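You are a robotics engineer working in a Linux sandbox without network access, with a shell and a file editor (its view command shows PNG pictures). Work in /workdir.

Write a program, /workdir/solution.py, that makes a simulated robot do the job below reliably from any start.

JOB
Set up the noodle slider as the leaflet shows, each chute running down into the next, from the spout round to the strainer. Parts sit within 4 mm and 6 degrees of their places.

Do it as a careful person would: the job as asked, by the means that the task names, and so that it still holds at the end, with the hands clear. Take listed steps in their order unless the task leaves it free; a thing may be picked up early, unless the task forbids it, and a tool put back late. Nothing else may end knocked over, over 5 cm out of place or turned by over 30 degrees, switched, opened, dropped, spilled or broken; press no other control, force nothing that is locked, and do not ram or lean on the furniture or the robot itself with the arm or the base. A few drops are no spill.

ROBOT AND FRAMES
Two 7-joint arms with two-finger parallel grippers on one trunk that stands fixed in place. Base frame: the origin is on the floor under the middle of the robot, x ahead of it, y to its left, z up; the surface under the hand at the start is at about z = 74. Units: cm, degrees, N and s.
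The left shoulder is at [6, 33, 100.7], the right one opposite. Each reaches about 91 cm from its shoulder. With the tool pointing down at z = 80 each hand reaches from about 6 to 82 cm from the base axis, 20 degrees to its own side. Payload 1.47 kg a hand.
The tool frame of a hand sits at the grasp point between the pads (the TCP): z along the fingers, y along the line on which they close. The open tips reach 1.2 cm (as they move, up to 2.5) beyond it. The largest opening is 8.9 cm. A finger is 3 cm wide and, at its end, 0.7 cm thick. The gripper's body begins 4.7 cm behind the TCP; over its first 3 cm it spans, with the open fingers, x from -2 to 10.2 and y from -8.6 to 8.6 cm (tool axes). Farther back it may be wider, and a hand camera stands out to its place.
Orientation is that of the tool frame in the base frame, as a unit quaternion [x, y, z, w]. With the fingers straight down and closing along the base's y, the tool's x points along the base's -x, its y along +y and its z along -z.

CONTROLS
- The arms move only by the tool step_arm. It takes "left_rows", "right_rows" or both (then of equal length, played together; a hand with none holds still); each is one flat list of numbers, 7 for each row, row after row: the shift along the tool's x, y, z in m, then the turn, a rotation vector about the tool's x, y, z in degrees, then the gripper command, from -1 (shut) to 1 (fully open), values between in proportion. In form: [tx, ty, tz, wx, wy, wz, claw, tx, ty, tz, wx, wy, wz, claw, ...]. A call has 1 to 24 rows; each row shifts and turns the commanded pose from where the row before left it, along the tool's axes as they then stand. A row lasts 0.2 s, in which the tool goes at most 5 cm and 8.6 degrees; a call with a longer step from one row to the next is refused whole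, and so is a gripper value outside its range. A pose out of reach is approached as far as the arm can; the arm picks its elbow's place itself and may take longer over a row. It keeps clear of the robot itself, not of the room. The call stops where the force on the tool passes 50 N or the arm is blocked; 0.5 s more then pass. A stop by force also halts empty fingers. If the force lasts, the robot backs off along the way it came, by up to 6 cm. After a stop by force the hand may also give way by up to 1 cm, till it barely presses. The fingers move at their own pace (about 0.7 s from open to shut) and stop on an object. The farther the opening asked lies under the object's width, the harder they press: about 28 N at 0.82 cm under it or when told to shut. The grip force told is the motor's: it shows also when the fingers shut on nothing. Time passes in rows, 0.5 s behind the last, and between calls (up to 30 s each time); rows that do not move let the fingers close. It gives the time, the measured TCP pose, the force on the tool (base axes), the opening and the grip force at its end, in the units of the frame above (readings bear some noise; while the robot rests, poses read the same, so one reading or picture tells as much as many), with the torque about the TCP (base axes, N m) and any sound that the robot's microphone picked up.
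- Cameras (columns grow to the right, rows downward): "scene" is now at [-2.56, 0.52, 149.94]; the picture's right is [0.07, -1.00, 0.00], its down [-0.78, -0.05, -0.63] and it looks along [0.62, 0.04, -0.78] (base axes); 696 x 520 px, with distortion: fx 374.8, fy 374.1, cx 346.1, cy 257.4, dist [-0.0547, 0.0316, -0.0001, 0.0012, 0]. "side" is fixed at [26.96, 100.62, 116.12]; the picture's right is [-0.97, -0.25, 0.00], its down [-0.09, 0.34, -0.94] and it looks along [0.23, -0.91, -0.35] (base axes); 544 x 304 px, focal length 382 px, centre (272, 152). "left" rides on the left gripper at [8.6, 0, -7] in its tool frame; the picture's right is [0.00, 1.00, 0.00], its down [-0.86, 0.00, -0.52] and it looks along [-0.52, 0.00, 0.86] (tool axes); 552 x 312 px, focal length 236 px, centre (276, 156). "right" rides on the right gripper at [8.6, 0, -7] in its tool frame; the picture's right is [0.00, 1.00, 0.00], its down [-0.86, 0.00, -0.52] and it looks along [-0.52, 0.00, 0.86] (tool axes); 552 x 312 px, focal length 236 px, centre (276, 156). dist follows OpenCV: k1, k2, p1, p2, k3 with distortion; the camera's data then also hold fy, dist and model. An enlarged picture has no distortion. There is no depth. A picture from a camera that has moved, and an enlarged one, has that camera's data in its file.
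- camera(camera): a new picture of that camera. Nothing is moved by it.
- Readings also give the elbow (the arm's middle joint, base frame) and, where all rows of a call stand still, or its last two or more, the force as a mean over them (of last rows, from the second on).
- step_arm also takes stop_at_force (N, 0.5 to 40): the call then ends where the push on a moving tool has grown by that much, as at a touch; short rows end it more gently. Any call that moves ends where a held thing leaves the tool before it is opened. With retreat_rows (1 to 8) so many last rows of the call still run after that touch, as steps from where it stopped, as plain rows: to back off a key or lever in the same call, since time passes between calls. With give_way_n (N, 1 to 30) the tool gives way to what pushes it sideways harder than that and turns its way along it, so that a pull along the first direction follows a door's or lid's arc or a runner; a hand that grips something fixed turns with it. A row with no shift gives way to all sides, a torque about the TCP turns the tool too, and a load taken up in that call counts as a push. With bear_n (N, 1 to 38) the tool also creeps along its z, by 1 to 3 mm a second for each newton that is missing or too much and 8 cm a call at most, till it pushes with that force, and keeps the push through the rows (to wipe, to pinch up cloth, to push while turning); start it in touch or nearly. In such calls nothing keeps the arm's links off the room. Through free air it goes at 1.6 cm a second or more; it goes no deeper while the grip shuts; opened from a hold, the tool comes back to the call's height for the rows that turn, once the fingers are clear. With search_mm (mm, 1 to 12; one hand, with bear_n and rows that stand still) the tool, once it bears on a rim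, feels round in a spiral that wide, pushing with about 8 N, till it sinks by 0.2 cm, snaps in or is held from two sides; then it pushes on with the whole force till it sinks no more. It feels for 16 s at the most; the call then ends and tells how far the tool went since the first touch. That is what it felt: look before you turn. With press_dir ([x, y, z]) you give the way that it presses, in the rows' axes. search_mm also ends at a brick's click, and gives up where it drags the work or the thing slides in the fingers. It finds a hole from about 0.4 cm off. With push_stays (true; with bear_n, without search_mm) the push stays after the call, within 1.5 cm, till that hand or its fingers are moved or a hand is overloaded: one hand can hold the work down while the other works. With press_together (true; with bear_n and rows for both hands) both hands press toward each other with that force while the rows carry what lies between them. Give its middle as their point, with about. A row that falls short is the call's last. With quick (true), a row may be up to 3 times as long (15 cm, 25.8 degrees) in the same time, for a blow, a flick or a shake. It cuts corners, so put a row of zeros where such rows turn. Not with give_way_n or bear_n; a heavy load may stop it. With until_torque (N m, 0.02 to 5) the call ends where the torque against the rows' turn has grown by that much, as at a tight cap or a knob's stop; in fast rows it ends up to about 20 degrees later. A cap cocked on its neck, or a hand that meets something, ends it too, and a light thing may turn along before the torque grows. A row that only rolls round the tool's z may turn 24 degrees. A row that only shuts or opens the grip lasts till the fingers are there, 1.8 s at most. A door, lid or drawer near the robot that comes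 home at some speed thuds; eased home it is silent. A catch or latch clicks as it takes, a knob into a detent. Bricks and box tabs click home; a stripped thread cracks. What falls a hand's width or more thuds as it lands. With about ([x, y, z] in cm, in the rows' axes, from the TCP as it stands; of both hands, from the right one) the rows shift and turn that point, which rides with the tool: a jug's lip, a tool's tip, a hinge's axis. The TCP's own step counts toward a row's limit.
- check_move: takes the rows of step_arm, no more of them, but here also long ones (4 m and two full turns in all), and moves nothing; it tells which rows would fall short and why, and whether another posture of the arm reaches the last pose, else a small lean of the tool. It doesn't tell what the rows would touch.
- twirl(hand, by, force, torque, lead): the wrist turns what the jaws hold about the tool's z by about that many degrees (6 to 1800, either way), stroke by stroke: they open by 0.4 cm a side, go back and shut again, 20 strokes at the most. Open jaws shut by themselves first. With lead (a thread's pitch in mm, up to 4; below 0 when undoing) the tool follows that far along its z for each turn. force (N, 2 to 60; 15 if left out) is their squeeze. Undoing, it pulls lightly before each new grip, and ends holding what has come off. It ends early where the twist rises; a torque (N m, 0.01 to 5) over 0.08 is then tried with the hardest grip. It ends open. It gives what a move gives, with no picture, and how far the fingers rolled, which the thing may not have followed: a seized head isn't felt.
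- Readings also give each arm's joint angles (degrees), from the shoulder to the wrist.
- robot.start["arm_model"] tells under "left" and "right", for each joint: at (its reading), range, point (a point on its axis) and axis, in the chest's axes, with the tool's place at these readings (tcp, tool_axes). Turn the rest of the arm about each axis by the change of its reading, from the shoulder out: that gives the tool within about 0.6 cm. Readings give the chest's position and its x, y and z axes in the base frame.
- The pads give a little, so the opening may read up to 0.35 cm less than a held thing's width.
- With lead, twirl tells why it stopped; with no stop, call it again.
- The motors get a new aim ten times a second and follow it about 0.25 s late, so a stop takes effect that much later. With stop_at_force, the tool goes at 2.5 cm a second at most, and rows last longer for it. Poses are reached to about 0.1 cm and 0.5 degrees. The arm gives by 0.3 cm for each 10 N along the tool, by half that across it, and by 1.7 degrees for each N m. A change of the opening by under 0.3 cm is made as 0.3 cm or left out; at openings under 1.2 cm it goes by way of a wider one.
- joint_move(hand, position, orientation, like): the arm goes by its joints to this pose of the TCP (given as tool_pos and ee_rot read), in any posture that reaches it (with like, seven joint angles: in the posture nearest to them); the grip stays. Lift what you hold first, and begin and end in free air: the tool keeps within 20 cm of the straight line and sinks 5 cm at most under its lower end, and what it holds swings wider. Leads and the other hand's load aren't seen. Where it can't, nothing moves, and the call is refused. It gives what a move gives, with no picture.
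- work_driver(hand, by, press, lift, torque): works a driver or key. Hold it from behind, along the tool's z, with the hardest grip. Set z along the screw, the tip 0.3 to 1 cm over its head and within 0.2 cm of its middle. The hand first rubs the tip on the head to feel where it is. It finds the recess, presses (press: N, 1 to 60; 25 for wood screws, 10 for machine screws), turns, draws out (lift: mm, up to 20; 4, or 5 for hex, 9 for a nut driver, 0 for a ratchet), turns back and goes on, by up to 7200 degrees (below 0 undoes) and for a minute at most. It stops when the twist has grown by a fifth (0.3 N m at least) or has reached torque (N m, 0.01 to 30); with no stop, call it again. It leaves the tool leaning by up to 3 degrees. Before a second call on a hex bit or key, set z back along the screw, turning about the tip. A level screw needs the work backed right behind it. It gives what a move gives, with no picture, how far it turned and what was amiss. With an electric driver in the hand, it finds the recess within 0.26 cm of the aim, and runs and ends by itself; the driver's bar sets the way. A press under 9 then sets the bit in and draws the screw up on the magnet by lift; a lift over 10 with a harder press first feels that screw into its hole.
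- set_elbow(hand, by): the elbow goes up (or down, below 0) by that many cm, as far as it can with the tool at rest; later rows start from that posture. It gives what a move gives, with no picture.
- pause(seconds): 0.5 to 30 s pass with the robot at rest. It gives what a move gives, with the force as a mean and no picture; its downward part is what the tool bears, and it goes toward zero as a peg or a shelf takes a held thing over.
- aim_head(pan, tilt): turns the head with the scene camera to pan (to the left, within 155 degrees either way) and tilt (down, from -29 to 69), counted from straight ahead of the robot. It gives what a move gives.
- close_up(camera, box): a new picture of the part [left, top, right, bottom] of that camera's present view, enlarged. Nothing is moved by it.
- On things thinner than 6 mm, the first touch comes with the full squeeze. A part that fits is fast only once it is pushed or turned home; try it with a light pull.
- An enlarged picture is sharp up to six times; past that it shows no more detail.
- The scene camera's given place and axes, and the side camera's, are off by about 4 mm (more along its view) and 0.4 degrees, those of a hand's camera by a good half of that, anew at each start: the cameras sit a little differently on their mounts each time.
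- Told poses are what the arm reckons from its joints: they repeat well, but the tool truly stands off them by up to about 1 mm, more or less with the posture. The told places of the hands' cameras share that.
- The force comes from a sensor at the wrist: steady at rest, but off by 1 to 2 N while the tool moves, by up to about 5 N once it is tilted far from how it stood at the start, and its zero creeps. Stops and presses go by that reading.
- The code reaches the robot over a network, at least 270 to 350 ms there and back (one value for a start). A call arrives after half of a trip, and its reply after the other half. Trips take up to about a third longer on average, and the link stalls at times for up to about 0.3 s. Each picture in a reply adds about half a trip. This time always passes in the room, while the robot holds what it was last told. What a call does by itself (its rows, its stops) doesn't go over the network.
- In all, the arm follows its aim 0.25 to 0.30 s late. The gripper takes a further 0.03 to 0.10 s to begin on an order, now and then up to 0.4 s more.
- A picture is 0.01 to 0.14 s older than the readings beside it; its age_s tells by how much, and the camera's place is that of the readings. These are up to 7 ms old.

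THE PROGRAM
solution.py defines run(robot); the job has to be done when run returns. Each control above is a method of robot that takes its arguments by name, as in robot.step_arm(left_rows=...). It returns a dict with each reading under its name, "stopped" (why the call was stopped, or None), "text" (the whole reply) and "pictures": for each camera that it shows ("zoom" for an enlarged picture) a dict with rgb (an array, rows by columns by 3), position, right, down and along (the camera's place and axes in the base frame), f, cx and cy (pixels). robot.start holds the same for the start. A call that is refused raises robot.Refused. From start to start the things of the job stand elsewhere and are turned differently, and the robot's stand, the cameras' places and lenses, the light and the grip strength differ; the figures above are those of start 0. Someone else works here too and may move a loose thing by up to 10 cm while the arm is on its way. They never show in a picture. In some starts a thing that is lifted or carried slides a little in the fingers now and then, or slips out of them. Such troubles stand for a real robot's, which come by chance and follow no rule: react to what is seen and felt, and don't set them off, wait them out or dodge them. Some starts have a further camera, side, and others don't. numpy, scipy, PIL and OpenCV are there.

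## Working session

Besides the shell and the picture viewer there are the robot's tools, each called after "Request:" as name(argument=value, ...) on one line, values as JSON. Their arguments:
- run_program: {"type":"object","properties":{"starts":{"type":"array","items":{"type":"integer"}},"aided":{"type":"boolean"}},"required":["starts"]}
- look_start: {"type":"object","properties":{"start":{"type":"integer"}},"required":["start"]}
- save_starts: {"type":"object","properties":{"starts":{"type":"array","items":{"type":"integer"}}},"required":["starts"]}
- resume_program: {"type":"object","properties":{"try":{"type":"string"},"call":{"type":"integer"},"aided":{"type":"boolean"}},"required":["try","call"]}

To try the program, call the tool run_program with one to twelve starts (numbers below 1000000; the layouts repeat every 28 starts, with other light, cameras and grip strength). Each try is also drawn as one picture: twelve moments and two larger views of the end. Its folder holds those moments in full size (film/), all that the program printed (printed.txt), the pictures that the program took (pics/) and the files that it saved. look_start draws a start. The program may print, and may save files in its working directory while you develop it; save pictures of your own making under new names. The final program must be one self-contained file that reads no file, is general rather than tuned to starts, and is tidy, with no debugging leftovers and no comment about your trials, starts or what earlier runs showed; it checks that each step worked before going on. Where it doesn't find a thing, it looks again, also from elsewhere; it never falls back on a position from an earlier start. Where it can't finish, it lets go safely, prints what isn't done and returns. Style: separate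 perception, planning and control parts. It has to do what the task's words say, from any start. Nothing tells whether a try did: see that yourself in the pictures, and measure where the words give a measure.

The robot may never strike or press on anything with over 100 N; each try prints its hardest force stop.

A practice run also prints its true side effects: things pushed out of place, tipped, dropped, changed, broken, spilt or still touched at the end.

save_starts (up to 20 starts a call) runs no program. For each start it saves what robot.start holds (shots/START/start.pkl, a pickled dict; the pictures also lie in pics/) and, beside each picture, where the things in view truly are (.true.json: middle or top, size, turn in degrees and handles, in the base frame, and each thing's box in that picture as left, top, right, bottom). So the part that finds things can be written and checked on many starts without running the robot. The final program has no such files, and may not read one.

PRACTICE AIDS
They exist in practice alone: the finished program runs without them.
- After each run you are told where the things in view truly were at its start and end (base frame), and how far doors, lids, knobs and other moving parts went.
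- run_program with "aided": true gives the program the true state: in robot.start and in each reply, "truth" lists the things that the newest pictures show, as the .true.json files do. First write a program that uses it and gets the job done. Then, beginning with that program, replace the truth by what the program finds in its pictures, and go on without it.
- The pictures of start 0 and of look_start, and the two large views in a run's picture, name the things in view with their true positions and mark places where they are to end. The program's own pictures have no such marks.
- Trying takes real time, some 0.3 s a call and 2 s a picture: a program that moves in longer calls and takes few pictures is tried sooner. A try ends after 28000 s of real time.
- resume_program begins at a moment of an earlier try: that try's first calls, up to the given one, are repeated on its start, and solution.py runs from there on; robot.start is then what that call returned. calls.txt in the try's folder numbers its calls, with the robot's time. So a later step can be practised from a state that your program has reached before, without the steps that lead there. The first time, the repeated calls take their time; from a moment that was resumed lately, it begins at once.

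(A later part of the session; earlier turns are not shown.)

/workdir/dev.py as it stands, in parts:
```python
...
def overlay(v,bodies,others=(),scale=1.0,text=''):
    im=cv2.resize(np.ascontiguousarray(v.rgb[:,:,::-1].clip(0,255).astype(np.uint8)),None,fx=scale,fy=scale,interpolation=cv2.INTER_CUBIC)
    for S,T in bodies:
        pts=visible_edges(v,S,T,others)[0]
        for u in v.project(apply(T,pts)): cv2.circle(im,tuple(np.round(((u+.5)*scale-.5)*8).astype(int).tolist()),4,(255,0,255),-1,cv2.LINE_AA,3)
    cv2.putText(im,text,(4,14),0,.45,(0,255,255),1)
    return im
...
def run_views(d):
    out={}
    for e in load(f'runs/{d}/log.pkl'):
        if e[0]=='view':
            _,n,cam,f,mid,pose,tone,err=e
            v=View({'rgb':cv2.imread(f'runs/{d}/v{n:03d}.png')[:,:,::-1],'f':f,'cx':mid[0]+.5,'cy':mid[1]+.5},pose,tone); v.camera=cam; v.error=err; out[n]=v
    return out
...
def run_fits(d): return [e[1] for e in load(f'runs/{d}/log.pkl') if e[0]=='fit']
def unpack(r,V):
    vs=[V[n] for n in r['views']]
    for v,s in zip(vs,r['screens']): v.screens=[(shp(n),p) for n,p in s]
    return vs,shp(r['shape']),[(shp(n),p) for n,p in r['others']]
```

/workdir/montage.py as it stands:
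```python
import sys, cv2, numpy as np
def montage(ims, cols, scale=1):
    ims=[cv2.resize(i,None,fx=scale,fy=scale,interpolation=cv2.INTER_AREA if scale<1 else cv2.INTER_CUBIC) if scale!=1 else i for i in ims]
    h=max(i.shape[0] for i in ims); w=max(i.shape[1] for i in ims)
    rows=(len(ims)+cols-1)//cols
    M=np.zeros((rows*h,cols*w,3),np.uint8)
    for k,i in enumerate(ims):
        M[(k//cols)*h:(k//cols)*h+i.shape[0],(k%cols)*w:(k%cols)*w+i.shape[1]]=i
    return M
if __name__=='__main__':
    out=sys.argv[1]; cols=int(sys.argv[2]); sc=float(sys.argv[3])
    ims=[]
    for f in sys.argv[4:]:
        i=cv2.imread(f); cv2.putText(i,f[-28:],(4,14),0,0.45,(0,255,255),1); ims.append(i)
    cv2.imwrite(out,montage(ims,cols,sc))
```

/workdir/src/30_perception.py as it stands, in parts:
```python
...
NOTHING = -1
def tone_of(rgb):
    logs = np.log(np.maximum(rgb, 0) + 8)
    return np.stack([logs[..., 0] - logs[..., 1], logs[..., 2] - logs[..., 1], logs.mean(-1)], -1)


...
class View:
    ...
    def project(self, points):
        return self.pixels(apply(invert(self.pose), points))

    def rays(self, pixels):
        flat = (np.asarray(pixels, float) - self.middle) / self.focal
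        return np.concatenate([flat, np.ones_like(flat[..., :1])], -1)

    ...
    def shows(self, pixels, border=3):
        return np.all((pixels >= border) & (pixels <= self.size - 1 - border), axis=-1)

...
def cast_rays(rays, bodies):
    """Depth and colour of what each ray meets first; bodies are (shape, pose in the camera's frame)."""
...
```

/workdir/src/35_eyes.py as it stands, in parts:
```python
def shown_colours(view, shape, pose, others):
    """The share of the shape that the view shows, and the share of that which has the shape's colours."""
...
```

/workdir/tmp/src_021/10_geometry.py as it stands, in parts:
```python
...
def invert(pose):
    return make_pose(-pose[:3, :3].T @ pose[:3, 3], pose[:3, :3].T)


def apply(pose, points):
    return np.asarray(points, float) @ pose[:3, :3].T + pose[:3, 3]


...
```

```bash
cd /workdir && cat dev.py show.py errs.py tr.py slips.py t5.py ed.py; ls runs
```

```text
import glob,json,pickle,time,os
for _f in sorted(glob.glob('/workdir/src/*.py')):
    if os.path.basename(_f)<os.environ.get('UPTO','99'): exec(compile(open(_f).read(),_f,'exec'))
from montage import montage
np.set_printoptions(precision=2,suppress=True,linewidth=200)
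def load(f): return pickle.load(open(f,'rb'))
def undist(p):
    if 'dist' not in p: return p
    K=np.array([[p['f'],0,p['cx']-.5],[0,p['fy'],p['cy']-.5],[0,0,1]]); K2=K.copy(); K2[1,1]=p['f']
    return {**p,'rgb':cv2.undistort(p['rgb'],K,np.array(p['dist']),None,K2)}
def mkview(p,corr=np.eye(4)):
    if isinstance(p,str): p=load(p)
    p=undist(p); return View(p,camera_pose(p)@corr,table_tone(p['rgb'],TABLE_TONE))
def overlay(v,bodies,others=(),scale=1.0,text=''):
    im=cv2.resize(np.ascontiguousarray(v.rgb[:,:,::-1].clip(0,255).astype(np.uint8)),None,fx=scale,fy=scale,interpolation=cv2.INTER_CUBIC)
    for S,T in bodies:
        pts=visible_edges(v,S,T,others)[0]
        for u in v.project(apply(T,pts)): cv2.circle(im,tuple(np.round(((u+.5)*scale-.5)*8).astype(int).tolist()),4,(255,0,255),-1,cv2.LINE_AA,3)
    cv2.putText(im,text,(4,14),0,.45,(0,255,255),1)
    return im
def truth(st):
    d={}
    for f in glob.glob(f'/workdir/shots/{st}/pics/*.true.json'):
        for t in json.load(open(f))['things']: d[(t['name'],tuple(t['centre']))]=t
    return list(d.values())
def tpose(t,S):
    return shift(t['centre'][0],t['centre'][1],t['foot_top_z'][0])@turn(Z,t['yaw'])@shift(-S.centre[0],-S.centre[1])
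KINDS={'shortest pillar':PILLARS[0],'short pillar':PILLARS[1],'tall pillar':PILLARS[2],'tallest pillar':PILLARS[3],'noodle chute':CHUTE,'water pump':PUMP,'noodle strainer':STRAINER,'dipping cup':CUP,'riser pipe':RISER,'water spout':SPOUT,'slider base':BASE,'pillar holder':HOLDER,'slider leaflet':LEAFLET}
def true_things(st): return [Thing(t['name'],KINDS[t['name']],tpose(t,KINDS[t['name']].shape)) for t in truth(st)]
def run_views(d):
    out={}
    for e in load(f'runs/{d}/log.pkl'):
        if e[0]=='view':
            _,n,cam,f,mid,pose,tone,err=e
            v=View({'rgb':cv2.imread(f'runs/{d}/v{n:03d}.png')[:,:,::-1],'f':f,'cx':mid[0]+.5,'cy':mid[1]+.5},pose,tone); v.camera=cam; v.error=err; out[n]=v
    return out
SH={"base": BASE, "holder": HOLDER, "leaflet": LEAFLET, "carton": CARTON, "riser": RISER, "cup": CUP, "strainer": STRAINER, "pump": PUMP, "chute": CHUTE, "spout": SPOUT, **{f"p{k}": p for k, p in enumerate(PILLARS)}}
def shp(n): return SH[n].shape if isinstance(n,str) else finger_shape(n)
def run_fits(d): return [e[1] for e in load(f'runs/{d}/log.pkl') if e[0]=='fit']
def unpack(r,V):
    vs=[V[n] for n in r['views']]
    for v,s in zip(vs,r['screens']): v.screens=[(shp(n),p) for n,p in s]
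    return vs,shp(r['shape']),[(shp(n),p) for n,p in r['others']]
from dev import *
import sys
d=sys.argv[1]; V=run_views(d); F=run_fits(d); ims=[]
for a in sys.argv[3:]:
    n=int(a); rs=[r for r in F if n in r['views'] and r['stage']!='update']
    if not rs: ims.append(overlay(V[n],[],text=a)); continue
    r=max(rs,key=lambda r:r['support']); vs,S,o=unpack(r,V)
    ims.append(overlay(V[n],[(S,r['pose'])],o,text='%d %s %s q%.2f c%.2f'%(n,r['stage'],r['shape'],r['quality'],r.get('credit',-1))))
cv2.imwrite('tmp/m1.png',montage(ims,int(sys.argv[2])))
from dev import *
import sys
NAMES={'base':'slider base','holder':'pillar holder','riser':'riser pipe','cup':'dipping cup','strainer':'noodle strainer','pump':'water pump','chute':'noodle chute','spout':'water spout','p0':'shortest pillar','p1':'short pillar','p2':'tall pillar','p3':'tallest pillar'}
def events(d):
    tr=None; out=[]
    for e in load(d+'/log.pkl'):
        if e[0]=='truth': tr=e[2] if isinstance(e[2],list) else e[2]['things']
        if e[0]=='fit' and e[1]['stage'] in('measure','measure_hold','measure_seat'):
            r=e[1]; S=SH[r['shape']].shape; c=apply(r['pose'],S.centre)
            ts=[t for t in tr if t['name']==NAMES[r['shape']]]
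            if not ts: continue
            t=min(ts,key=lambda t:np.linalg.norm(c-t['centre']))
            out.append((r,c-t['centre'],wrap(heading(r['pose'][:,0])-t['yaw'],90),t))
    return out
if __name__=='__main__':
  for d in sorted(glob.glob('runs/%s_start*'%sys.argv[1])):
    print(d); ev=events(d); seat=None
    for k,(r,e,y,t) in enumerate(ev):
        if r['stage']=='measure_seat': seat=(r,e,y); n=0
        if r['stage']=='measure_hold' and 'credit' in r and seat:
            n+=1
            if n==2 and (len(sys.argv)<3 or r['shape'] in sys.argv[2:]):
                cam=run_views(d[5:])[r['views'][0]]; 
                print('  %-8s %s seat %s %.1f hold %s %.1f aim %s look %s'%(r['shape'],cam.camera[0],seat[1],seat[2],e,y if r['shape'] not in('cup','strainer') else 0,(seat[1]-e)[:2],cam.pose[:3,2].round(1)))
from slips import *
d='runs/'+sys.argv[1]; name=sys.argv[2]; a,b=int(sys.argv[3]),int(sys.argv[4]); last=None
for c,T in truths(d):
    if a<=c<=b:
        s=[(t['centre'],t['yaw'],t['tilt'],t['foot_top_z']) for t in T if t['name']==name]
        if s and s!=last: print(c,*s); last=s
from dev import *
import sys,re
def truths(d):
    return [(e[1], e[2] if isinstance(e[2],list) else e[2]['things']) for e in load(d+'/log.pkl') if e[0]=='truth']
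if __name__=='__main__':
  for d in sorted(glob.glob('runs/%s_start*'%sys.argv[1]),key=lambda d:int(d.split('start')[1])):
    L=open(d+'/detail.txt').read().split('\n')
    for k,l in enumerate(L):
        if 'slipped' in l:
            j=max(i for i in range(k) if 'opening 0.00' in L[i]); g=int(L[j].split('call')[1]); c=int(re.search(r'call (\d+)',l).group(1))
            calls=open(d+'/calls.txt').read().split('\n'); t=lambda n:[x for x in calls if x.startswith('%d '%n)][0].split()[1]
            print(d[9:],l.strip(),'| grip call',g,'t',t(g),'->',t(c),'|',[x.split()[0] for x in L[j+1:k]][-6:], L[k-1].strip()[:140] if 'stop' in L[k-1] else '')
from dev import *
import sys
def true_scene(st):
    sc=Scene(leaflet_steps())
    for t in true_things(st):
        m=next(x for x in sc.fixtures+sc.parts if x.kind is t.kind and x.pose is None); m.pose,m.lost=t.pose,False
    c=sc.fixtures[1]; c.pose,c.lost=shift(sc.base.pose[0,3]+33.4,-54.9,74)@turn(Z,88),False
    return sc
def fakejob(sc):
    j=Job.__new__(Job); j.scene=sc; j.tried=[]; return j
if __name__=='__main__':
  for st in map(int,sys.argv[1:]):
    sc=true_scene(st); job=fakejob(sc); line=[]; t0=time.time()
    for step in sc.steps:
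        parts=rank_parts(sc,step); goals=goals_of(sc,step)
        if not parts:
            p=next(x for x in sc.parts if x.kind is step.kind and x.step is None); p.pose,p.step,p.lost=sc.base.pose@step.place,step,False; line.append('-'); continue
        tr=next((t for p in parts if (t:=job.best_transfer(p,goals))),None); tag=''
        if tr is None:
            for p in parts:
                so=plan_stopovers(sc,p,goals)
                if so: p.pose=so[0]; tr=job.best_transfer(p,goals); tag='STOP'; break
        if tr is None: line.append('NONE'); p=parts[0]; p.pose,p.step=sc.base.pose@step.place,step; continue
        r=plan_route(tr.side,PARKING[tr.side],tr.thing.pose@tr.grasp.pose@shift(z=-HOVER),Load(tr.opening),job.obstacles())
        line.append('%s%s%.1f/%.0f%s%s'%(tag,tr.side[0],tr.cost,180-tilt_of(tr.grasp.pose),'' if tr.opening-tr.grasp.width>2 else 'n','' if r else 'NOROUTE'))
        tr.thing.pose,tr.thing.step=tr.goal,step
    print(st,*line,'t%.0f'%(time.time()-t0),flush=True)
def sub(f,a,b):
    import glob
    f=glob.glob(f'/workdir/src/{f}*')[0] if f[0].isdigit() else f
    s=open(f).read(); assert s.count(a)==1,(f,a,s.count(a)); open(f,'w').write(s.replace(a,b))
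def between(f,a,b,new):
    import glob
    f=glob.glob(f'/workdir/src/{f}*')[0] if f[0].isdigit() else f
    s=open(f).read(); assert s.count(a)==1,(f,a,s.count(a)); i=s.index(a); j=s.index(b,i+1) if b else len(s); open(f,'w').write(s[:i]+new+s[j:])
002_start0
003_start0
004_start0
005_start0
006_start0
007_start0
008_start0
009_start0
009_start2
010_start0
011_start0
012_start11
013_start0
014_start0
015_start0
016_start0
017_start0
018_start0
019_start0
020_start0
021_start2
021_start3
021_start4
021_start5
021_start6
021_start7
022_start2
022_start5
023_start0
023_start1
023_start10
023_start11
023_start12
023_start13
023_start3
023_start4
023_start5
023_start7
023_start8
023_start9
```

View /workdir/start0/pics/000_scene.png

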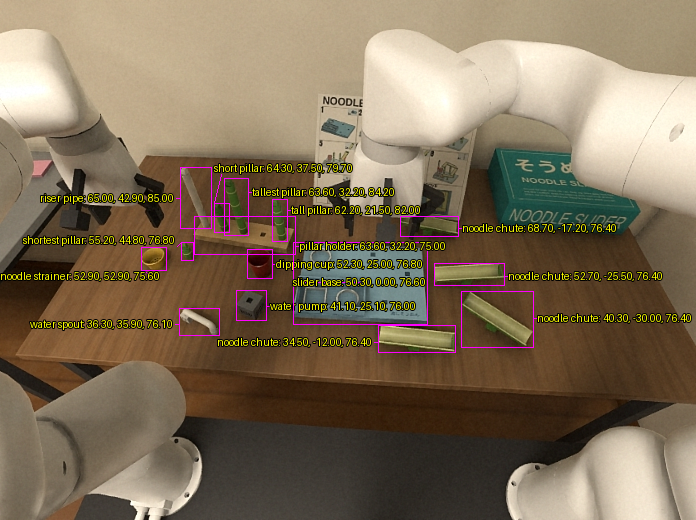

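```bash
cd /workdir && for s in 0 1 3 4 5 7 8 9 10 11 12 13; do echo "--- $s"; grep -E '!!' runs/023_start$s/detail.txt | cut -c1-120 | head -14; done; python slips.py 023
```

```text
--- 0
   !! call 565 the chute isn't where it should be
   !! call 715 the spout isn't where it should be
   !! call 728 the left hand has no grasp for the spout
   !! call 736 no grasp takes the part to its place
   !! call 741 no grasp takes the part to its place
   !! call 746 no grasp takes the part to its place
   !! call 751 no grasp takes the part to its place
   !! call 756 no grasp takes the part to its place
--- 1
   !! call 166 the strainer isn't where it should be
   !! call 316 the tallest pillar doesn't show well in the fingers
   !! call 334 the tallest pillar doesn't show well in the fingers
   !! call 349 the tallest pillar doesn't show well in the fingers
   !! call 366 the tallest pillar doesn't show well in the fingers
   !! call 380 the tallest pillar doesn't show well in the fingers
   !! call 397 the tallest pillar doesn't show well in the fingers
   !! call 411 the tallest pillar doesn't show well in the fingers
   !! call 416 the tallest pillar doesn't show well in the fingers
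--- 3
--- 4
   !! call 281 the tallest pillar slipped out of the fingers
   !! call 356 the short pillar slipped out of the fingers
   !! call 369 the short pillar isn't where it should be
   !! call 381 the short pillar isn't where it should be
   !! call 393 the short pillar isn't where it should be
   !! call 405 the short pillar isn't where it should be
   !! call 417 the short pillar isn't where it should be
   !! call 429 the short pillar isn't where it should be
--- 5
   !! call 645 the spout isn't where it should be
   !! call 655 the spout isn't where it should be
   !! call 665 the spout isn't where it should be
   !! call 675 the spout isn't where it should be
   !! call 685 the spout isn't where it should be
   !! call 695 the spout isn't where it should be
   !! call 705 the spout isn't where it should be
--- 7
   !! call 53 the dipping cup slipped out of the fingers
   !! call 452 the pump doesn't go in
   !! call 453 the pump slipped out of the fingers
   !! call 1015 the riser pipe isn't where it should be
   !! call 1025 the riser pipe isn't where it should be
   !! call 1078 the riser pipe isn't where it should be
   !! call 1104 the seat for the spout isn't where it should be
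   !! call 1119 the seat for the spout isn't where it should be
   !! call 1166 the spout isn't where it should be
   !! call 1168 the right hand has no clear way
   !! call 1186 the spout isn't where it should be
   !! call 1188 the right hand has no clear way
   !! call 1216 the seat for the spout isn't where it should be
--- 8
   !! call 477 the short pillar doesn't go in
   !! call 487 the short pillar slipped out of the fingers
   !! call 553 the part is nowhere to be seen
   !! call 616 the part is nowhere to be seen
   !! call 679 the part is nowhere to be seen
   !! call 742 the part is nowhere to be seen
   !! call 804 the part is nowhere to be seen
--- 9
   !! call 133 the pump isn't where it should be
   !! call 151 the pump slipped out of the fingers
   !! call 474 the chute slipped out of the fingers
   !! call 534 the right hand has no grasp for the chute
   !! call 541 no grasp takes the part to its place
   !! call 546 no grasp takes the part to its place
   !! call 551 no grasp takes the part to its place
   !! call 556 no grasp takes the part to its place
   !! call 561 no grasp takes the part to its place
   !! call 566 no grasp takes the part to its place
--- 10
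   !! call 59 the dipping cup slipped out of the fingers
   !! call 126 the part is nowhere to be seen
   !! call 188 the part is nowhere to be seen
   !! call 250 the part is nowhere to be seen
   !! call 313 the part is nowhere to be seen
   !! call 375 the part is nowhere to be seen
   !! call 438 the part is nowhere to be seen
--- 11
   !! call 457 the chute isn't where it should be
   !! call 515 no grasp takes the part to its place
   !! call 520 no grasp takes the part to its place
   !! call 525 no grasp takes the part to its place
   !! call 530 no grasp takes the part to its place
   !! call 535 no grasp takes the part to its place
   !! call 540 no grasp takes the part to its place
   !! call 545 no grasp takes the part to its place
--- 12
   !! call 93 the strainer isn't where it should be
   !! call 230 the pump isn't where it should be
   !! call 345 the tall pillar isn't where it should be
   !! call 568 the short pillar doesn't go in
   !! call 716 the short pillar doesn't go in
--- 13
   !! call 50 the fingers met something over the dipping cup
   !! call 628 the riser pipe isn't where it should be
   !! call 691 the spout isn't where it should be
start4 !! call 281 the tallest pillar slipped out of the fingers | grip call 263 t 454.5 -> 483.7 | ['seat', 'hold', 'hold', 'stop'] stop at call 280 stopped in row 5 (left hand): the force on the tool passed its limit at 50 N (the readings are from after the stop); the co
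start4 !! call 356 the short pillar slipped out of the fingers | grip call 353 t 598.5 -> 608.8 | ['stop'] stop at call 356 stopped in row 14 (left hand): the held thing left the tool; the commanded pose is now the measured one
start7 !! call 53 the dipping cup slipped out of the fingers | grip call 51 t 116.7 -> 122.3 | ['stop'] stop at call 53 stopped in row 13 (left hand): the held thing left the tool; the commanded pose is now the measured one
start7 !! call 453 the pump slipped out of the fingers | grip call 207 t 372.1 -> 759.9 | ['poke', 'poke', 'poke', 'poke', '!!', 'stop'] stop at call 453 stopped in row 7 (right hand): the held thing left the tool; the commanded pose is now the measured one
start8 !! call 487 the short pillar slipped out of the fingers | grip call 336 t 579.9 -> 830.6 | ['poke', 'poke', '!!', 'survey', '==', 'stop'] stop at call 487 stopped in row 13 (left hand): the held thing left the tool; the commanded pose is now the measured one
start9 !! call 151 the pump slipped out of the fingers | grip call 149 t 292.2 -> 296.1 | ['stop'] stop at call 151 stopped in row 4 (right hand): the held thing left the tool; the commanded pose is now the measured one
start9 !! call 474 the chute slipped out of the fingers | grip call 472 t 831.2 -> 836.0 | ['stop'] stop at call 474 stopped in row 8 (right hand): the held thing left the tool; the commanded pose is now the measured one
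start10 !! call 59 the dipping cup slipped out of the fingers | grip call 55 t 128.0 -> 137.7 | ['stop'] stop at call 59 stopped in row 4 (left hand): the held thing left the tool; the commanded pose is now the measured one
```

```bash
cd /workdir && python errs.py 023 2>&1 | cut -c1-150 | head -150
```

```text
runs/023_start0
  cup      l seat [ 0.16 -0.03 -0.02] 0.1 hold [ 0.1  -0.04 -0.02] 0.0 aim [0.06 0.01] look [-0.1  0.5 -0.9]
  strainer l seat [ 0.01  0.02 -0.11] -0.1 hold [ 0.08  0.05 -0.05] 0.0 aim [-0.07 -0.03] look [-0.4  0.4 -0.9]
  pump     l seat [ 0.07  0.07 -0.14] -0.2 hold [-0.01  0.08 -0.15] -0.3 aim [ 0.09 -0.02] look [-0.7  0.  -0.7]
  p0       l seat [ 0.11  0.04 -0.09] -0.3 hold [ 0.09  0.05 -0.14] -0.1 aim [ 0.02 -0.01] look [-0.5 -0.1 -0.9]
  p3       l seat [ 0.07  0.07 -0.15] -0.3 hold [ 0.1  -0.02 -0.  ] 0.0 aim [-0.03  0.09] look [-0.1  0.5 -0.9]
  p2       l seat [ 0.13  0.05 -0.01] -0.2 hold [ 0.11 -0.01 -0.07] 0.4 aim [0.02 0.06] look [-0.1  0.5 -0.9]
  p1       l seat [ 0.09  0.01 -0.03] -0.2 hold [ 0.01 -0.1  -0.04] -1.7 aim [0.07 0.11] look [ 0.8  0.2 -0.6]
  chute    l seat [ 0.06  0.05 -0.1 ] -0.1 hold [ 0.12  0.01 -0.06] -0.5 aim [-0.06  0.05] look [ 0.   0.7 -0.7]
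  chute    r seat [-0.08 -0.06  0.13] -0.4 hold [-0.02 -0.18  0.08] -0.5 aim [-0.06  0.12] look [-0.7 -0.  -0.7]
  chute    r seat [-0.03 -0.01  0.09] -0.3 hold [-0.05 -0.06  0.15] -0.0 aim [0.03 0.04] look [ 0.  -0.5 -0.9]
  chute    r seat [-0.   -0.05  0.18] -0.6 hold [-0.01 -0.18  0.08] 0.5 aim [0.01 0.13] look [-0.7  0.  -0.7]
  riser    l seat [ 0.03  0.01 -0.12] -0.1 hold [ 0.08  0.02 -0.04] 0.5 aim [-0.06 -0.02] look [-0.2  0.5 -0.9]
  spout    l seat [ 0.1   0.05 -0.07] 0.2 hold [ 0.07  0.09 -0.24] -0.4 aim [ 0.03 -0.05] look [ 0.   0.8 -0.6]
runs/023_start1
  cup      l seat [-0.04 -0.22  0.1 ] -0.1 hold [-0.09 -0.19  0.13] 0.0 aim [ 0.05 -0.03] look [ 0.3  0.4 -0.9]
  strainer r seat [-0.24  0.15  0.01] 0.1 hold [-0.13  0.13  0.04] 0.0 aim [-0.11  0.02] look [ 0.4 -0.4 -0.9]
  pump     l seat [-0.07 -0.24  0.06] 0.0 hold [-0.06 -0.19 -0.03] 0.0 aim [-0.01 -0.05] look [-0.5  0.  -0.9]
  p0       l seat [-0.02 -0.24  0.05] -0.1 hold [-0.02 -0.21  0.1 ] 0.3 aim [ 0.   -0.04] look [-0.6 -0.3 -0.7]
  p3       l seat [-0.09 -0.27  0.06] -0.2 hold [-0.08 -0.22  0.02] -0.5 aim [-0.01 -0.05] look [-0.1  0.5 -0.9]
  p3       l seat [-0.13 -0.26 -0.11] -0.1 hold [ 0.04 -0.49  1.69] -2.1 aim [-0.17  0.22] look [-0.1  0.5 -0.9]
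  p3       l seat [-0.08 -0.25  0.04] -0.1 hold [ 0.02 -0.51  1.32] -1.6 aim [-0.1   0.26] look [-0.1  0.5 -0.9]
  p3       l seat [-0.12 -0.26 -0.12] -0.1 hold [ 0.01 -0.54  1.77] -5.0 aim [-0.13  0.29] look [-0.1  0.5 -0.9]
runs/023_start10
runs/023_start11
  cup      l seat [ 0.11 -0.09 -0.01] 0.1 hold [ 0.03 -0.12 -0.02] 0.0 aim [0.09 0.03] look [ 0.1  0.5 -0.9]
  strainer l seat [-0.04 -0.05 -0.06] -0.0 hold [ 0.02 -0.1  -0.1 ] 0.0 aim [-0.05  0.04] look [-0.3 -0.2 -0.9]
  pump     l seat [ 0.03  0.01 -0.1 ] 0.2 hold [-0.06 -0.03 -0.14] 0.4 aim [0.09 0.05] look [-0.5 -0.  -0.9]
  p0       l seat [ 0.11 -0.02 -0.03] 0.1 hold [ 0.07 -0.11 -0.02] -0.1 aim [0.05 0.09] look [-0.   0.5 -0.9]
  p3       l seat [ 0.07 -0.01 -0.1 ] 0.1 hold [ 0.1  -0.07 -0.04] 0.3 aim [-0.03  0.06] look [-0.2  0.3 -0.9]
  p2       l seat [ 0.09 -0.   -0.16] 0.2 hold [ 0.02 -0.03 -0.08] 0.3 aim [0.06 0.03] look [-0.2  0.2 -0.9]
  p1       l seat [ 0.1  -0.05 -0.08] 0.2 hold [ 0.02 -0.07 -0.06] 0.4 aim [0.08 0.02] look [ 0.8 -0.2 -0.6]
  chute    r seat [-0.05  0.05 -0.01] 0.5 hold [-0.02  0.01  0.07] 0.2 aim [-0.02  0.04] look [ 0.  -0.3 -0.9]
  chute    r seat [-0.04  0.04  0.07] 0.7 hold [-0.14  0.04 -0.04] 0.3 aim [0.1  0.01] look [-0.5 -0.  -0.9]
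runs/023_start12
  cup      l seat [ 0.04 -0.08  0.01] 0.1 hold [-0.1  -0.01 -0.02] 0.0 aim [ 0.14 -0.07] look [-0.4  0.4 -0.9]
  strainer l seat [-0.12 -0.03 -0.03] -0.1 hold [-0.15  0.03  0.  ] 0.0 aim [ 0.03 -0.06] look [-0.4  0.4 -0.9]
  pump     r seat [0.04 0.05 0.07] -0.5 hold [0.   0.14 0.01] 0.1 aim [ 0.04 -0.1 ] look [-0.7  0.  -0.7]
  p0       l seat [-0.08 -0.08 -0.06] -0.4 hold [-0.16 -0.04 -0.1 ] 0.7 aim [ 0.08 -0.04] look [-0.4 -0.3 -0.9]
  p3       l seat [-0.03 -0.05  0.01] -0.4 hold [-0.07 -0.01  0.05] -0.4 aim [ 0.04 -0.04] look [ 0.1  0.5 -0.9]
  p2       r seat [0.15 0.12 0.09] -0.5 hold [0.06 0.12 0.13] -0.3 aim [ 0.09 -0.01] look [-0.2 -0.2 -0.9]
  p1       l seat [-0.01 -0.04 -0.  ] -0.4 hold [ 0.11 -0.03 -0.15] 2.5 aim [-0.11 -0.01] look [ 0.8 -0.2 -0.6]
  p1       l seat [-0.02 -0.05 -0.02] -0.4 hold [ 0.26 -0.11 -0.18] 3.4 aim [-0.28  0.06] look [ 0.8 -0.2 -0.6]
  p1       l seat [-0.05 -0.03 -0.01] -0.4 hold [-0.01 -0.06  0.  ] -0.3 aim [-0.04  0.03] look [ 0.8  0.  -0.6]
  chute    r seat [0.19 0.05 0.05] -0.8 hold [0.13 0.15 0.11] -0.5 aim [ 0.06 -0.1 ] look [ 0.  -0.5 -0.9]
  chute    r seat [0.08 0.11 0.08] 0.5 hold [0.08 0.11 0.03] 0.3 aim [ 0.01 -0.  ] look [-0.7  0.  -0.7]
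  chute    r seat [0.1  0.2  0.03] 0.5 hold [0.08 0.15 0.09] -0.3 aim [0.03 0.06] look [ 0.   0.7 -0.7]
  chute    r seat [0.1  0.08 0.11] 0.4 hold [0.08 0.14 0.02] 0.4 aim [ 0.02 -0.06] look [-0.7  0.  -0.7]
  riser    l seat [-0.04 -0.03 -0.03] -0.0 hold [-0.   -0.01  0.03] 0.4 aim [-0.04 -0.02] look [ 0.   0.5 -0.9]
  spout    l seat [ 0.01 -0.03 -0.01] 0.0 hold [-0.08  0.13 -0.18] -0.5 aim [ 0.09 -0.16] look [ 0.   0.5 -0.9]
runs/023_start13
  cup      l seat [ 0.17 -0.09  0.03] 0.2 hold [ 0.04 -0.07 -0.  ] 0.0 aim [ 0.13 -0.02] look [-0.3  0.4 -0.9]
  strainer l seat [-0.   -0.01 -0.01] -0.0 hold [ 0.07  0.   -0.03] 0.0 aim [-0.07 -0.01] look [-0.4  0.4 -0.9]
  pump     l seat [ 0.08 -0.    0.02] -0.0 hold [ 0.01 -0.03 -0.06] 0.2 aim [0.06 0.02] look [-0.7 -0.  -0.7]
  p0       r seat [ 0.01 -0.15 -0.01] -0.1 hold [ 0.01 -0.2   0.03] 0.4 aim [-0.    0.05] look [ 0.1 -0.5 -0.9]
  p3       l seat [ 0.06 -0.   -0.05] -0.2 hold [ 0.03 -0.09  0.04] 0.2 aim [0.04 0.09] look [-0.1  0.5 -0.9]
  p2       r seat [ 0.02 -0.13  0.12] -0.1 hold [ 0.01 -0.11  0.05] -0.1 aim [ 0.01 -0.02] look [-0.1 -0.1 -1. ]
  p1       l seat [ 0.04 -0.01  0.01] 0.0 hold [ 0.09 -0.07  0.04] 1.0 aim [-0.05  0.06] look [ 0.8 -0.2 -0.6]
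  chute    r seat [-0.04 -0.08  0.08] -0.4 hold [-0.03 -0.12  0.09] 0.2 aim [-0.01  0.04] look [ 0.  -0.7 -0.7]
  chute    r seat [-0.02 -0.12  0.04] 0.4 hold [ 0.04 -0.12  0.02] -0.1 aim [-0.07  0.01] look [-0.7  0.  -0.7]
  chute    r seat [ 0.02 -0.15  0.  ] 0.1 hold [-0.05 -0.14  0.04] 0.2 aim [ 0.07 -0.  ] look [ 0.  -0.3 -0.9]
  chute    r seat [ 0.01 -0.09  0.08] -0.3 hold [-0.02 -0.08  0.08] 0.1 aim [ 0.03 -0.  ] look [-0.3  0.  -0.9]
  riser    l seat [ 0.02 -0.03 -0.05] -0.2 hold [ 0.05 -0.09  0.12] 0.3 aim [-0.04  0.06] look [-0.1  0.5 -0.9]
  spout    l seat [ 0.03 -0.02  0.01] 0.0 hold [ 0.09  0.07 -0.2 ] 0.2 aim [-0.06 -0.09] look [ 0.   0.7 -0.7]
runs/023_start3
  cup      r seat [0.02 0.11 0.27] -0.0 hold [-0.03  0.15  0.25] 0.0 aim [ 0.05 -0.04] look [-0.  -0.3 -0.9]
  strainer r seat [-0.03  0.12  0.18] -0.1 hold [-0.08  0.13  0.26] 0.0 aim [ 0.05 -0.  ] look [ 0.4 -0.4 -0.9]
  pump     l seat [-0.   -0.   -0.02] -0.0 hold [-0.02 -0.06 -0.1 ] 0.3 aim [0.01 0.06] look [-0.5  0.  -0.9]
  p0       r seat [0.01 0.03 0.24] -0.1 hold [0.02 0.04 0.27] 0.2 aim [-0.02 -0.01] look [-0.5  0.1 -0.9]
  p3       l seat [-0.   -0.02  0.04] -0.1 hold [-0.02 -0.05  0.04] 0.1 aim [0.02 0.03] look [-0.1  0.5 -0.9]
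  p2       l seat [ 0.01  0.05 -0.08] -0.1 hold [-0.05 -0.03 -0.07] 0.0 aim [0.05 0.08] look [-0.1  0.5 -0.9]
  p1       l seat [ 0.    0.01 -0.04] -0.1 hold [ 0.03 -0.03 -0.08] 0.0 aim [-0.02  0.04] look [ 0.8  0.2 -0.6]
  chute    l seat [-0.04 -0.02 -0.04] 0.1 hold [ 0.   -0.01 -0.03] -0.3 aim [-0.04 -0.02] look [ 0.   0.7 -0.7]
  chute    r seat [0.01 0.04 0.23] 0.5 hold [-0.04  0.03  0.18] -0.3 aim [0.05 0.01] look [-0.3  0.  -0.9]
  chute    r seat [-0.07  0.17  0.23] -0.2 hold [-0.08  0.16  0.14] -0.1 aim [0.01 0.02] look [ 0.  -0.7 -0.7]
  chute    r seat [-0.04  0.08  0.22] 0.1 hold [0.02 0.01 0.13] 0.3 aim [-0.06  0.07] look [-0.7  0.  -0.7]
  riser    l seat [-0.02 -0.05 -0.06] -0.2 hold [-0.   -0.1   0.03] 0.1 aim [-0.02  0.05] look [-0.3  0.5 -0.9]
  spout    l seat [0.02 0.02 0.03] 0.7 hold [ 0.01  0.14 -0.18] -0.1 aim [ 0.   -0.11] look [ 0.   0.5 -0.9]
runs/023_start4
  cup      l seat [0.17 0.02 0.1 ] 0.2 hold [0.12 0.07 0.09] 0.0 aim [ 0.05 -0.05] look [-0.4  0.4 -0.8]
  strainer l seat [0.06 0.1  0.  ] 0.1 hold [ 0.08  0.04 -0.09] 0.0 aim [-0.02  0.06] look [-0.4  0.4 -0.9]
  pump     l seat [0.06 0.1  0.  ] 0.1 hold [ 0.02  0.06 -0.12] -0.1 aim [0.04 0.05] look [-0.5  0.  -0.8]
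  p0       l seat [ 0.02  0.09 -0.01] 0.1 hold [0.09 0.05 0.02] 0.2 aim [-0.07  0.04] look [-0.5 -0.  -0.9]
  p3       l seat [ 0.07  0.08 -0.04] -0.0 hold [ 0.08  0.05 -0.02] 0.2 aim [-0.01  0.03] look [-0.1  0.5 -0.9]
  p2       l seat [0.06 0.07 0.1 ] 0.2 hold [0.07 0.09 0.03] 0.1 aim [-0.01 -0.01] look [-0.1  0.5 -0.9]
runs/023_start5
  cup      l seat [ 0.22 -0.07  0.01] 0.4 hold [ 0.12 -0.08 -0.01] 0.0 aim [0.1  0.02] look [-0.3  0.4 -0.9]
  strainer l seat [ 0.03  0.03 -0.07] 0.1 hold [ 0.13 -0.   -0.03] 0.0 aim [-0.1   0.03] look [-0.4  0.4 -0.9]
  pump     r seat [-0.07 -0.08  0.07] -0.0 hold [-0.1  -0.11  0.11] -0.3 aim [0.03 0.03] look [-0.7  0.  -0.7]
  p0       l seat [ 0.06  0.01 -0.  ] -0.1 hold [ 0.12  0.02 -0.02] -0.6 aim [-0.06 -0.01] look [-0.5 -0.1 -0.9]
  p3       l seat [ 0.07 -0.01 -0.01] -0.0 hold [ 0.09  0.03 -0.  ] 1.4 aim [-0.02 -0.05] look [ 0.1  0.5 -0.8]
  p2       l seat [ 0.07 -0.01  0.01] 0.0 hold [ 0.08  0.04 -0.05] 0.3 aim [-0.   -0.05] look [-0.1  0.5 -0.9]
  p1       l seat [ 0.01 -0.02 -0.04] -0.0 hold [ 0.07 -0.06 -0.04] 0.1 aim [-0.06  0.04] look [ 0.8 -0.  -0.6]
  chute    r seat [ 0.05 -0.11  0.04] 0.6 hold [ 0.02 -0.09  0.11] 0.2 aim [ 0.04 -0.02] look [ 0.  -0.7 -0.7]
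  chute    r seat [ 0.03 -0.12  0.09] -0.4 hold [-0.07 -0.13  0.11] -0.4 aim [0.09 0.01] look [-0.7 -0.  -0.7]
  chute    r seat [-0.09 -0.09  0.09] -0.7 hold [-0.05 -0.06  0.11] -0.2 aim [-0.04 -0.03] look [ 0.  -0.3 -0.9]
  chute    r seat [-0.09 -0.06  0.19] 0.0 hold [-0.03 -0.1   0.11] -0.1 aim [-0.06  0.04] look [-0.3  0.  -0.9]
  riser    l seat [ 0.09  0.   -0.14] -0.4 hold [ 0.12 -0.04 -0.02] 0.4 aim [-0.03  0.04] look [-0.1  0.5 -0.9]
runs/023_start7
  cup      l seat [ 0.06  0.05 -0.01] 0.0 hold [-0.03 -0.    0.02] 0.0 aim [0.09 0.06] look [-0.   0.5 -0.9]
  strainer l seat [-0.06  0.07 -0.07] -0.1 hold [-0.    0.09 -0.1 ] 0.0 aim [-0.06 -0.02] look [-0.4  0.4 -0.9]
  pump     r seat [ 0.17 -0.11  0.03] 0.0 hold [-0.01 -0.14 -0.02] -0.3 aim [0.18 0.03] look [-0.3  0.  -0.9]
  p0       l seat [ 0.08  0.06 -0.05] -0.3 hold [ 0.  0. -0.] -0.8 aim [0.08 0.06] look [-0.5  0.  -0.8]
  p3       l seat [-0.02  0.1  -0.09] -0.4 hold [ 0.04  0.05 -0.09] -0.5 aim [-0.06  0.05] look [-0.1  0.5 -0.9]
  p2       l seat [-0.02  0.1   0.02] -0.3 hold [ 0.01  0.01 -0.  ] -0.4 aim [-0.03  0.09] look [-0.1  0.5 -0.9]
  p1       l seat [-0.    0.15  0.  ] -0.3 hold [ 0.12  0.12 -0.16] -0.0 aim [-0.12  0.03] look [ 0.8 -0.  -0.6]
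  chute    l seat [ 0.03  0.05 -0.07] -0.2 hold [-0.06  0.09 -0.07] -0.2 aim [ 0.09 -0.04] look [-0.   0.5 -0.9]
  chute    r seat [ 0.06 -0.08  0.13] -0.4 hold [ 0.05 -0.17  0.07] 0.0 aim [0.   0.09] look [-0.7  0.  -0.7]
  chute    r seat [ 0.06 -0.13 -0.01] 0.0 hold [ 0.15 -0.2   0.08] -0.2 aim [-0.09  0.07] look [ 0.  -0.7 -0.7]
  chute    r seat [ 0.08 -0.16  0.08] -0.5 hold [ 0.07 -0.2   0.06] 0.6 aim [0.01 0.04] look [-0.5 -0.  -0.9]
  riser    l seat [-0.26  0.08 -0.21] 0.9 hold [0.05 0.07 0.05] -0.5 aim [-0.31  0.01] look [ 0.   0.5 -0.9]
  riser    l seat [ 0.15 -0.01 -0.05] 0.3 hold [ 0.08  0.05 -0.04] 0.6 aim [ 0.07 -0.06] look [-0.3 -0.4 -0.9]
  spout    r seat [-0.54 -0.2  -0.12] -1.0 hold [ 0.28 -0.11 -0.08] 0.3 aim [-0.82 -0.09] look [ 0.8 -0.1 -0.6]
  spout    r seat [-0.53 -0.1  -0.11] -1.3 hold [ 0.32 -0.13 -0.09] -0.3 aim [-0.85  0.03] look [ 0.8 -0.1 -0.6]
runs/023_start8
  cup      l seat [ 0.04  0.04 -0.02] -0.1 hold [-0.02  0.03 -0.02] 0.0 aim [0.06 0.01] look [-0.   0.5 -0.9]
  strainer l seat [-0.06 -0.   -0.04] -0.2 hold [ 0.04  0.06 -0.07] 0.0 aim [-0.1  -0.06] look [-0.4  0.4 -0.9]
  pump     l seat [-0.01 -0.02 -0.05] -0.4 hold [-0.07  0.06 -0.09] -0.6 aim [ 0.07 -0.08] look [-0.5 -0.  -0.9]
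  p0       r seat [ 0.04 -0.12  0.06] -0.2 hold [ 0.04 -0.25 -0.03] 0.1 aim [0.   0.12] look [-0.3 -0.4 -0.9]
  p3       l seat [ 0.    0.04 -0.01] -0.6 hold [ 0.06 -0.   -0.07] -0.2 aim [-0.06  0.04] look [-0.1  0.5 -0.9]
  p2       l seat [0.   0.05 0.05] -0.4 hold [ 0.09  0.01 -0.  ] -0.4 aim [-0.09  0.03] look [-0.1  0.5 -0.9]
  p1       l seat [ 0.08  0.11 -0.02] -0.3 hold [ 0.2   0.12 -0.13] -2.7 aim [-0.12 -0.01] look [ 0.8  0.2 -0.6]
runs/023_start9
  cup      l seat [-0.    0.01 -0.  ] -0.2 hold [-0.03 -0.04 -0.05] 0.0 aim [0.03 0.05] look [-0.3  0.4 -0.9]
  strainer l seat [-0.05 -0.   -0.02] -0.2 hold [-0.04  0.09 -0.01] 0.0 aim [-0.02 -0.09] look [-0.4  0.4 -0.9]
  pump     l seat [-0.1  -0.01 -0.05] -0.1 hold [-0.01  0.06 -0.04] -0.1 aim [-0.09 -0.06] look [-0.7  0.  -0.7]
  p0       l seat [-0.03 -0.01 -0.05] -0.2 hold [-0.08 -0.02 -0.04] -1.7 aim [0.06 0.01] look [-0.3 -0.2 -0.9]
  p3       l seat [-0.06  0.03 -0.12] -0.4 hold [-0.02 -0.01 -0.02] -1.0 aim [-0.05  0.03] look [-0.1  0.5 -0.9]
  p2       l seat [-0.04  0.06 -0.04] -0.2 hold [ 0.  0. -0.] -0.3 aim [-0.04  0.06] look [-0.3  0.1 -0.9]
  p1       l seat [-0.06  0.05  0.  ] -0.1 hold [-0.04  0.04 -0.  ] -0.4 aim [-0.02  0.01] look [ 0.7  0.4 -0.6]
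  chute    r seat [ 0.1   0.01 -0.01] -0.5 hold [ 0.08 -0.02  0.04] 0.6 aim [0.03 0.04] look [ 0.  -0.7 -0.7]
  chute    r seat [ 0.13 -0.06  0.05] 0.2 hold [ 0.08 -0.14  0.02] -0.0 aim [0.05 0.08] look [-0.3 -0.  -0.9]
```

```bash
cd /workdir && cat > tmp/a.py <<'EOF'
from dev import *
ims=[]
for d,ns in (('023_start5',(228,229)),('023_start7',(240,294)),('023_start13',(218,246)),('023_start0',(251,252))):
    V=run_views(d); F=run_fits(d)
    for n in ns:
        rs=[r for r in F if n in r['views'] and r['stage']!='update']
        r=max(rs,key=lambda r:r['support']); vs,S,o=unpack(r,V); v=V[n]
        c=v.project(apply(r['pose'],S.corners)); grid=np.linspace(c.min(0),c.max(0),28)
        px=np.stack(np.meshgrid(grid[:,0],grid[:,1]),-1).reshape(-1,2)
        dep,col=cast_rays(v.rays(px),[(S,invert(v.pose)@r['pose'])]); k=(col!=NOTHING)&v.shows(px); px=px[k].round().astype(int)
        t=tone_of(v.rgb[px[:,1],px[:,0]])
        print(d,n,r['shape'],'tone',v.tone,'part',np.percentile(t-v.tone,[20,50,80],axis=0).T.round(2).tolist(), shown_colours(v,S,r['pose'],o))
        ims.append(overlay(v,[(S,r['pose'])],o,text='%d %s q%.2f c%.2f'%(n,r['shape'],r['quality'],r.get('credit',-1))))
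cv2.imwrite('tmp/m1.png',montage(ims,3))
EOF
PYTHONPATH=. python tmp/a.py
```

```text
Traceback (most recent call last):
  File "/workdir/tmp/a.py", line 1, in <module>
    from dev import *
  File "/workdir/dev.py", line 3, in <module>
    if os.path.basename(_f)<os.environ.get('UPTO','99'): exec(compile(open(_f).read(),_f,'exec'))
                                                         ~~~~^^^^^^^^^^^^^^^^^^^^^^^^^^^^^^^^^^^^
  File "/workdir/src/00_head.py", line 12, in <module>
    import cv2
ModuleNotFoundError: No module named 'cv2'
```

View /workdir/tmp/m1.png

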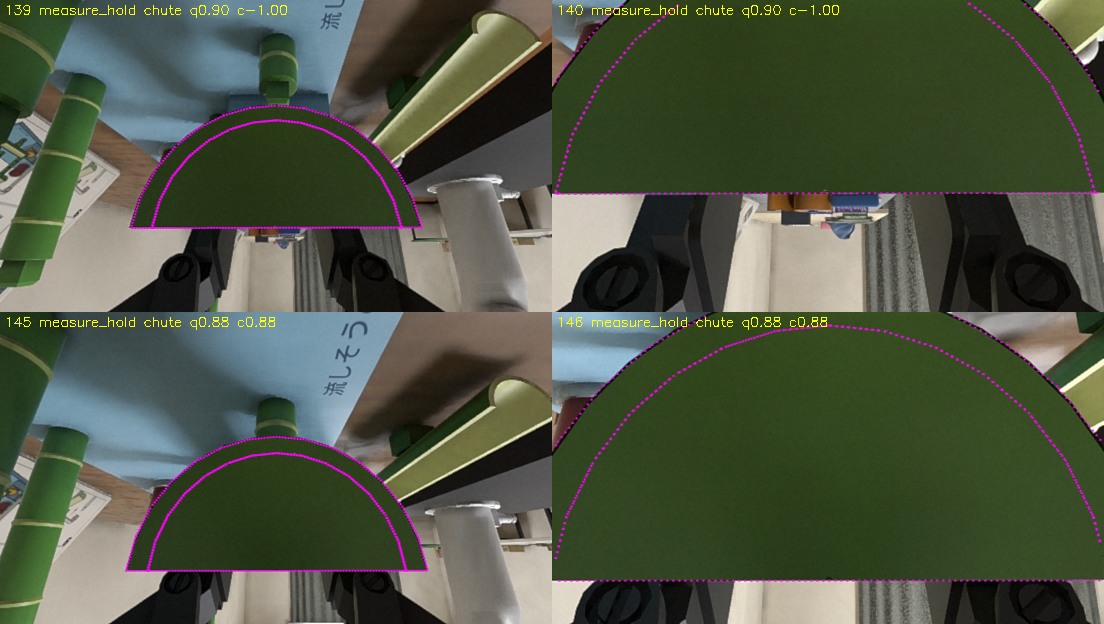

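```bash
cd /workdir && cat > py <<'EOF'
#!/bin/bash
cd /workdir; PYTHONPATH=/workdir:$PYTHONPATH exec python "$@"
EOF
chmod +x py; ./py tmp/a.py
```

```text
023_start5 228 spout tone [ 0.13 -0.15  4.53] part [[-0.16, -0.13, -0.1], [0.03, 0.07, 0.13], [-0.01, 0.28, 0.68]] (np.float64(0.8732673267326733), np.float32(0.10090919))
023_start5 229 spout tone [ 0.13 -0.15  4.59] part [[-0.16, -0.16, -0.14], [0.11, 0.13, 0.14], [0.59, 0.78, 0.86]] (np.float64(0.4396039603960396), np.float32(0.20470332))
023_start7 240 riser tone [ 0.18 -0.19  4.63] part [[-0.17, -0.15, -0.13], [0.05, 0.06, 0.11], [0.14, 0.17, 0.36]] (np.float64(0.7290076335877863), np.float32(0.08439214))
023_start7 294 spout tone [ 0.22 -0.25  4.35] part [[-0.19, -0.17, -0.15], [0.1, 0.12, 0.15], [-0.15, 0.03, 0.24]] (np.float64(0.5953757225433526), np.float32(0.20113118))
023_start13 218 riser tone [ 0.19 -0.2   4.69] part [[-0.16, -0.13, -0.12], [0.03, 0.05, 0.11], [0.24, 0.26, 0.42]] (np.float64(0.6948176583493282), np.float32(0.06357318))
023_start13 246 spout tone [ 0.2  -0.24  4.51] part [[-0.18, -0.16, -0.13], [0.09, 0.12, 0.16], [-0.08, 0.1, 0.46]] (np.float64(0.8112449799196787), np.float32(0.20960389))
023_start0 251 spout tone [ 0.27 -0.37  4.41] part [[-0.25, -0.24, -0.23], [0.2, 0.27, 0.29], [0.39, 0.71, 0.88]] (np.float64(0.4126126126126126), np.float32(0.8097562))
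023_start0 252 spout tone [ 0.23 -0.31  4.49] part [[-0.22, -0.21, -0.2], [0.13, 0.21, 0.23], [0.4, 0.69, 0.87]] (np.float64(0.7310469314079422), np.float32(0.5908899))
```

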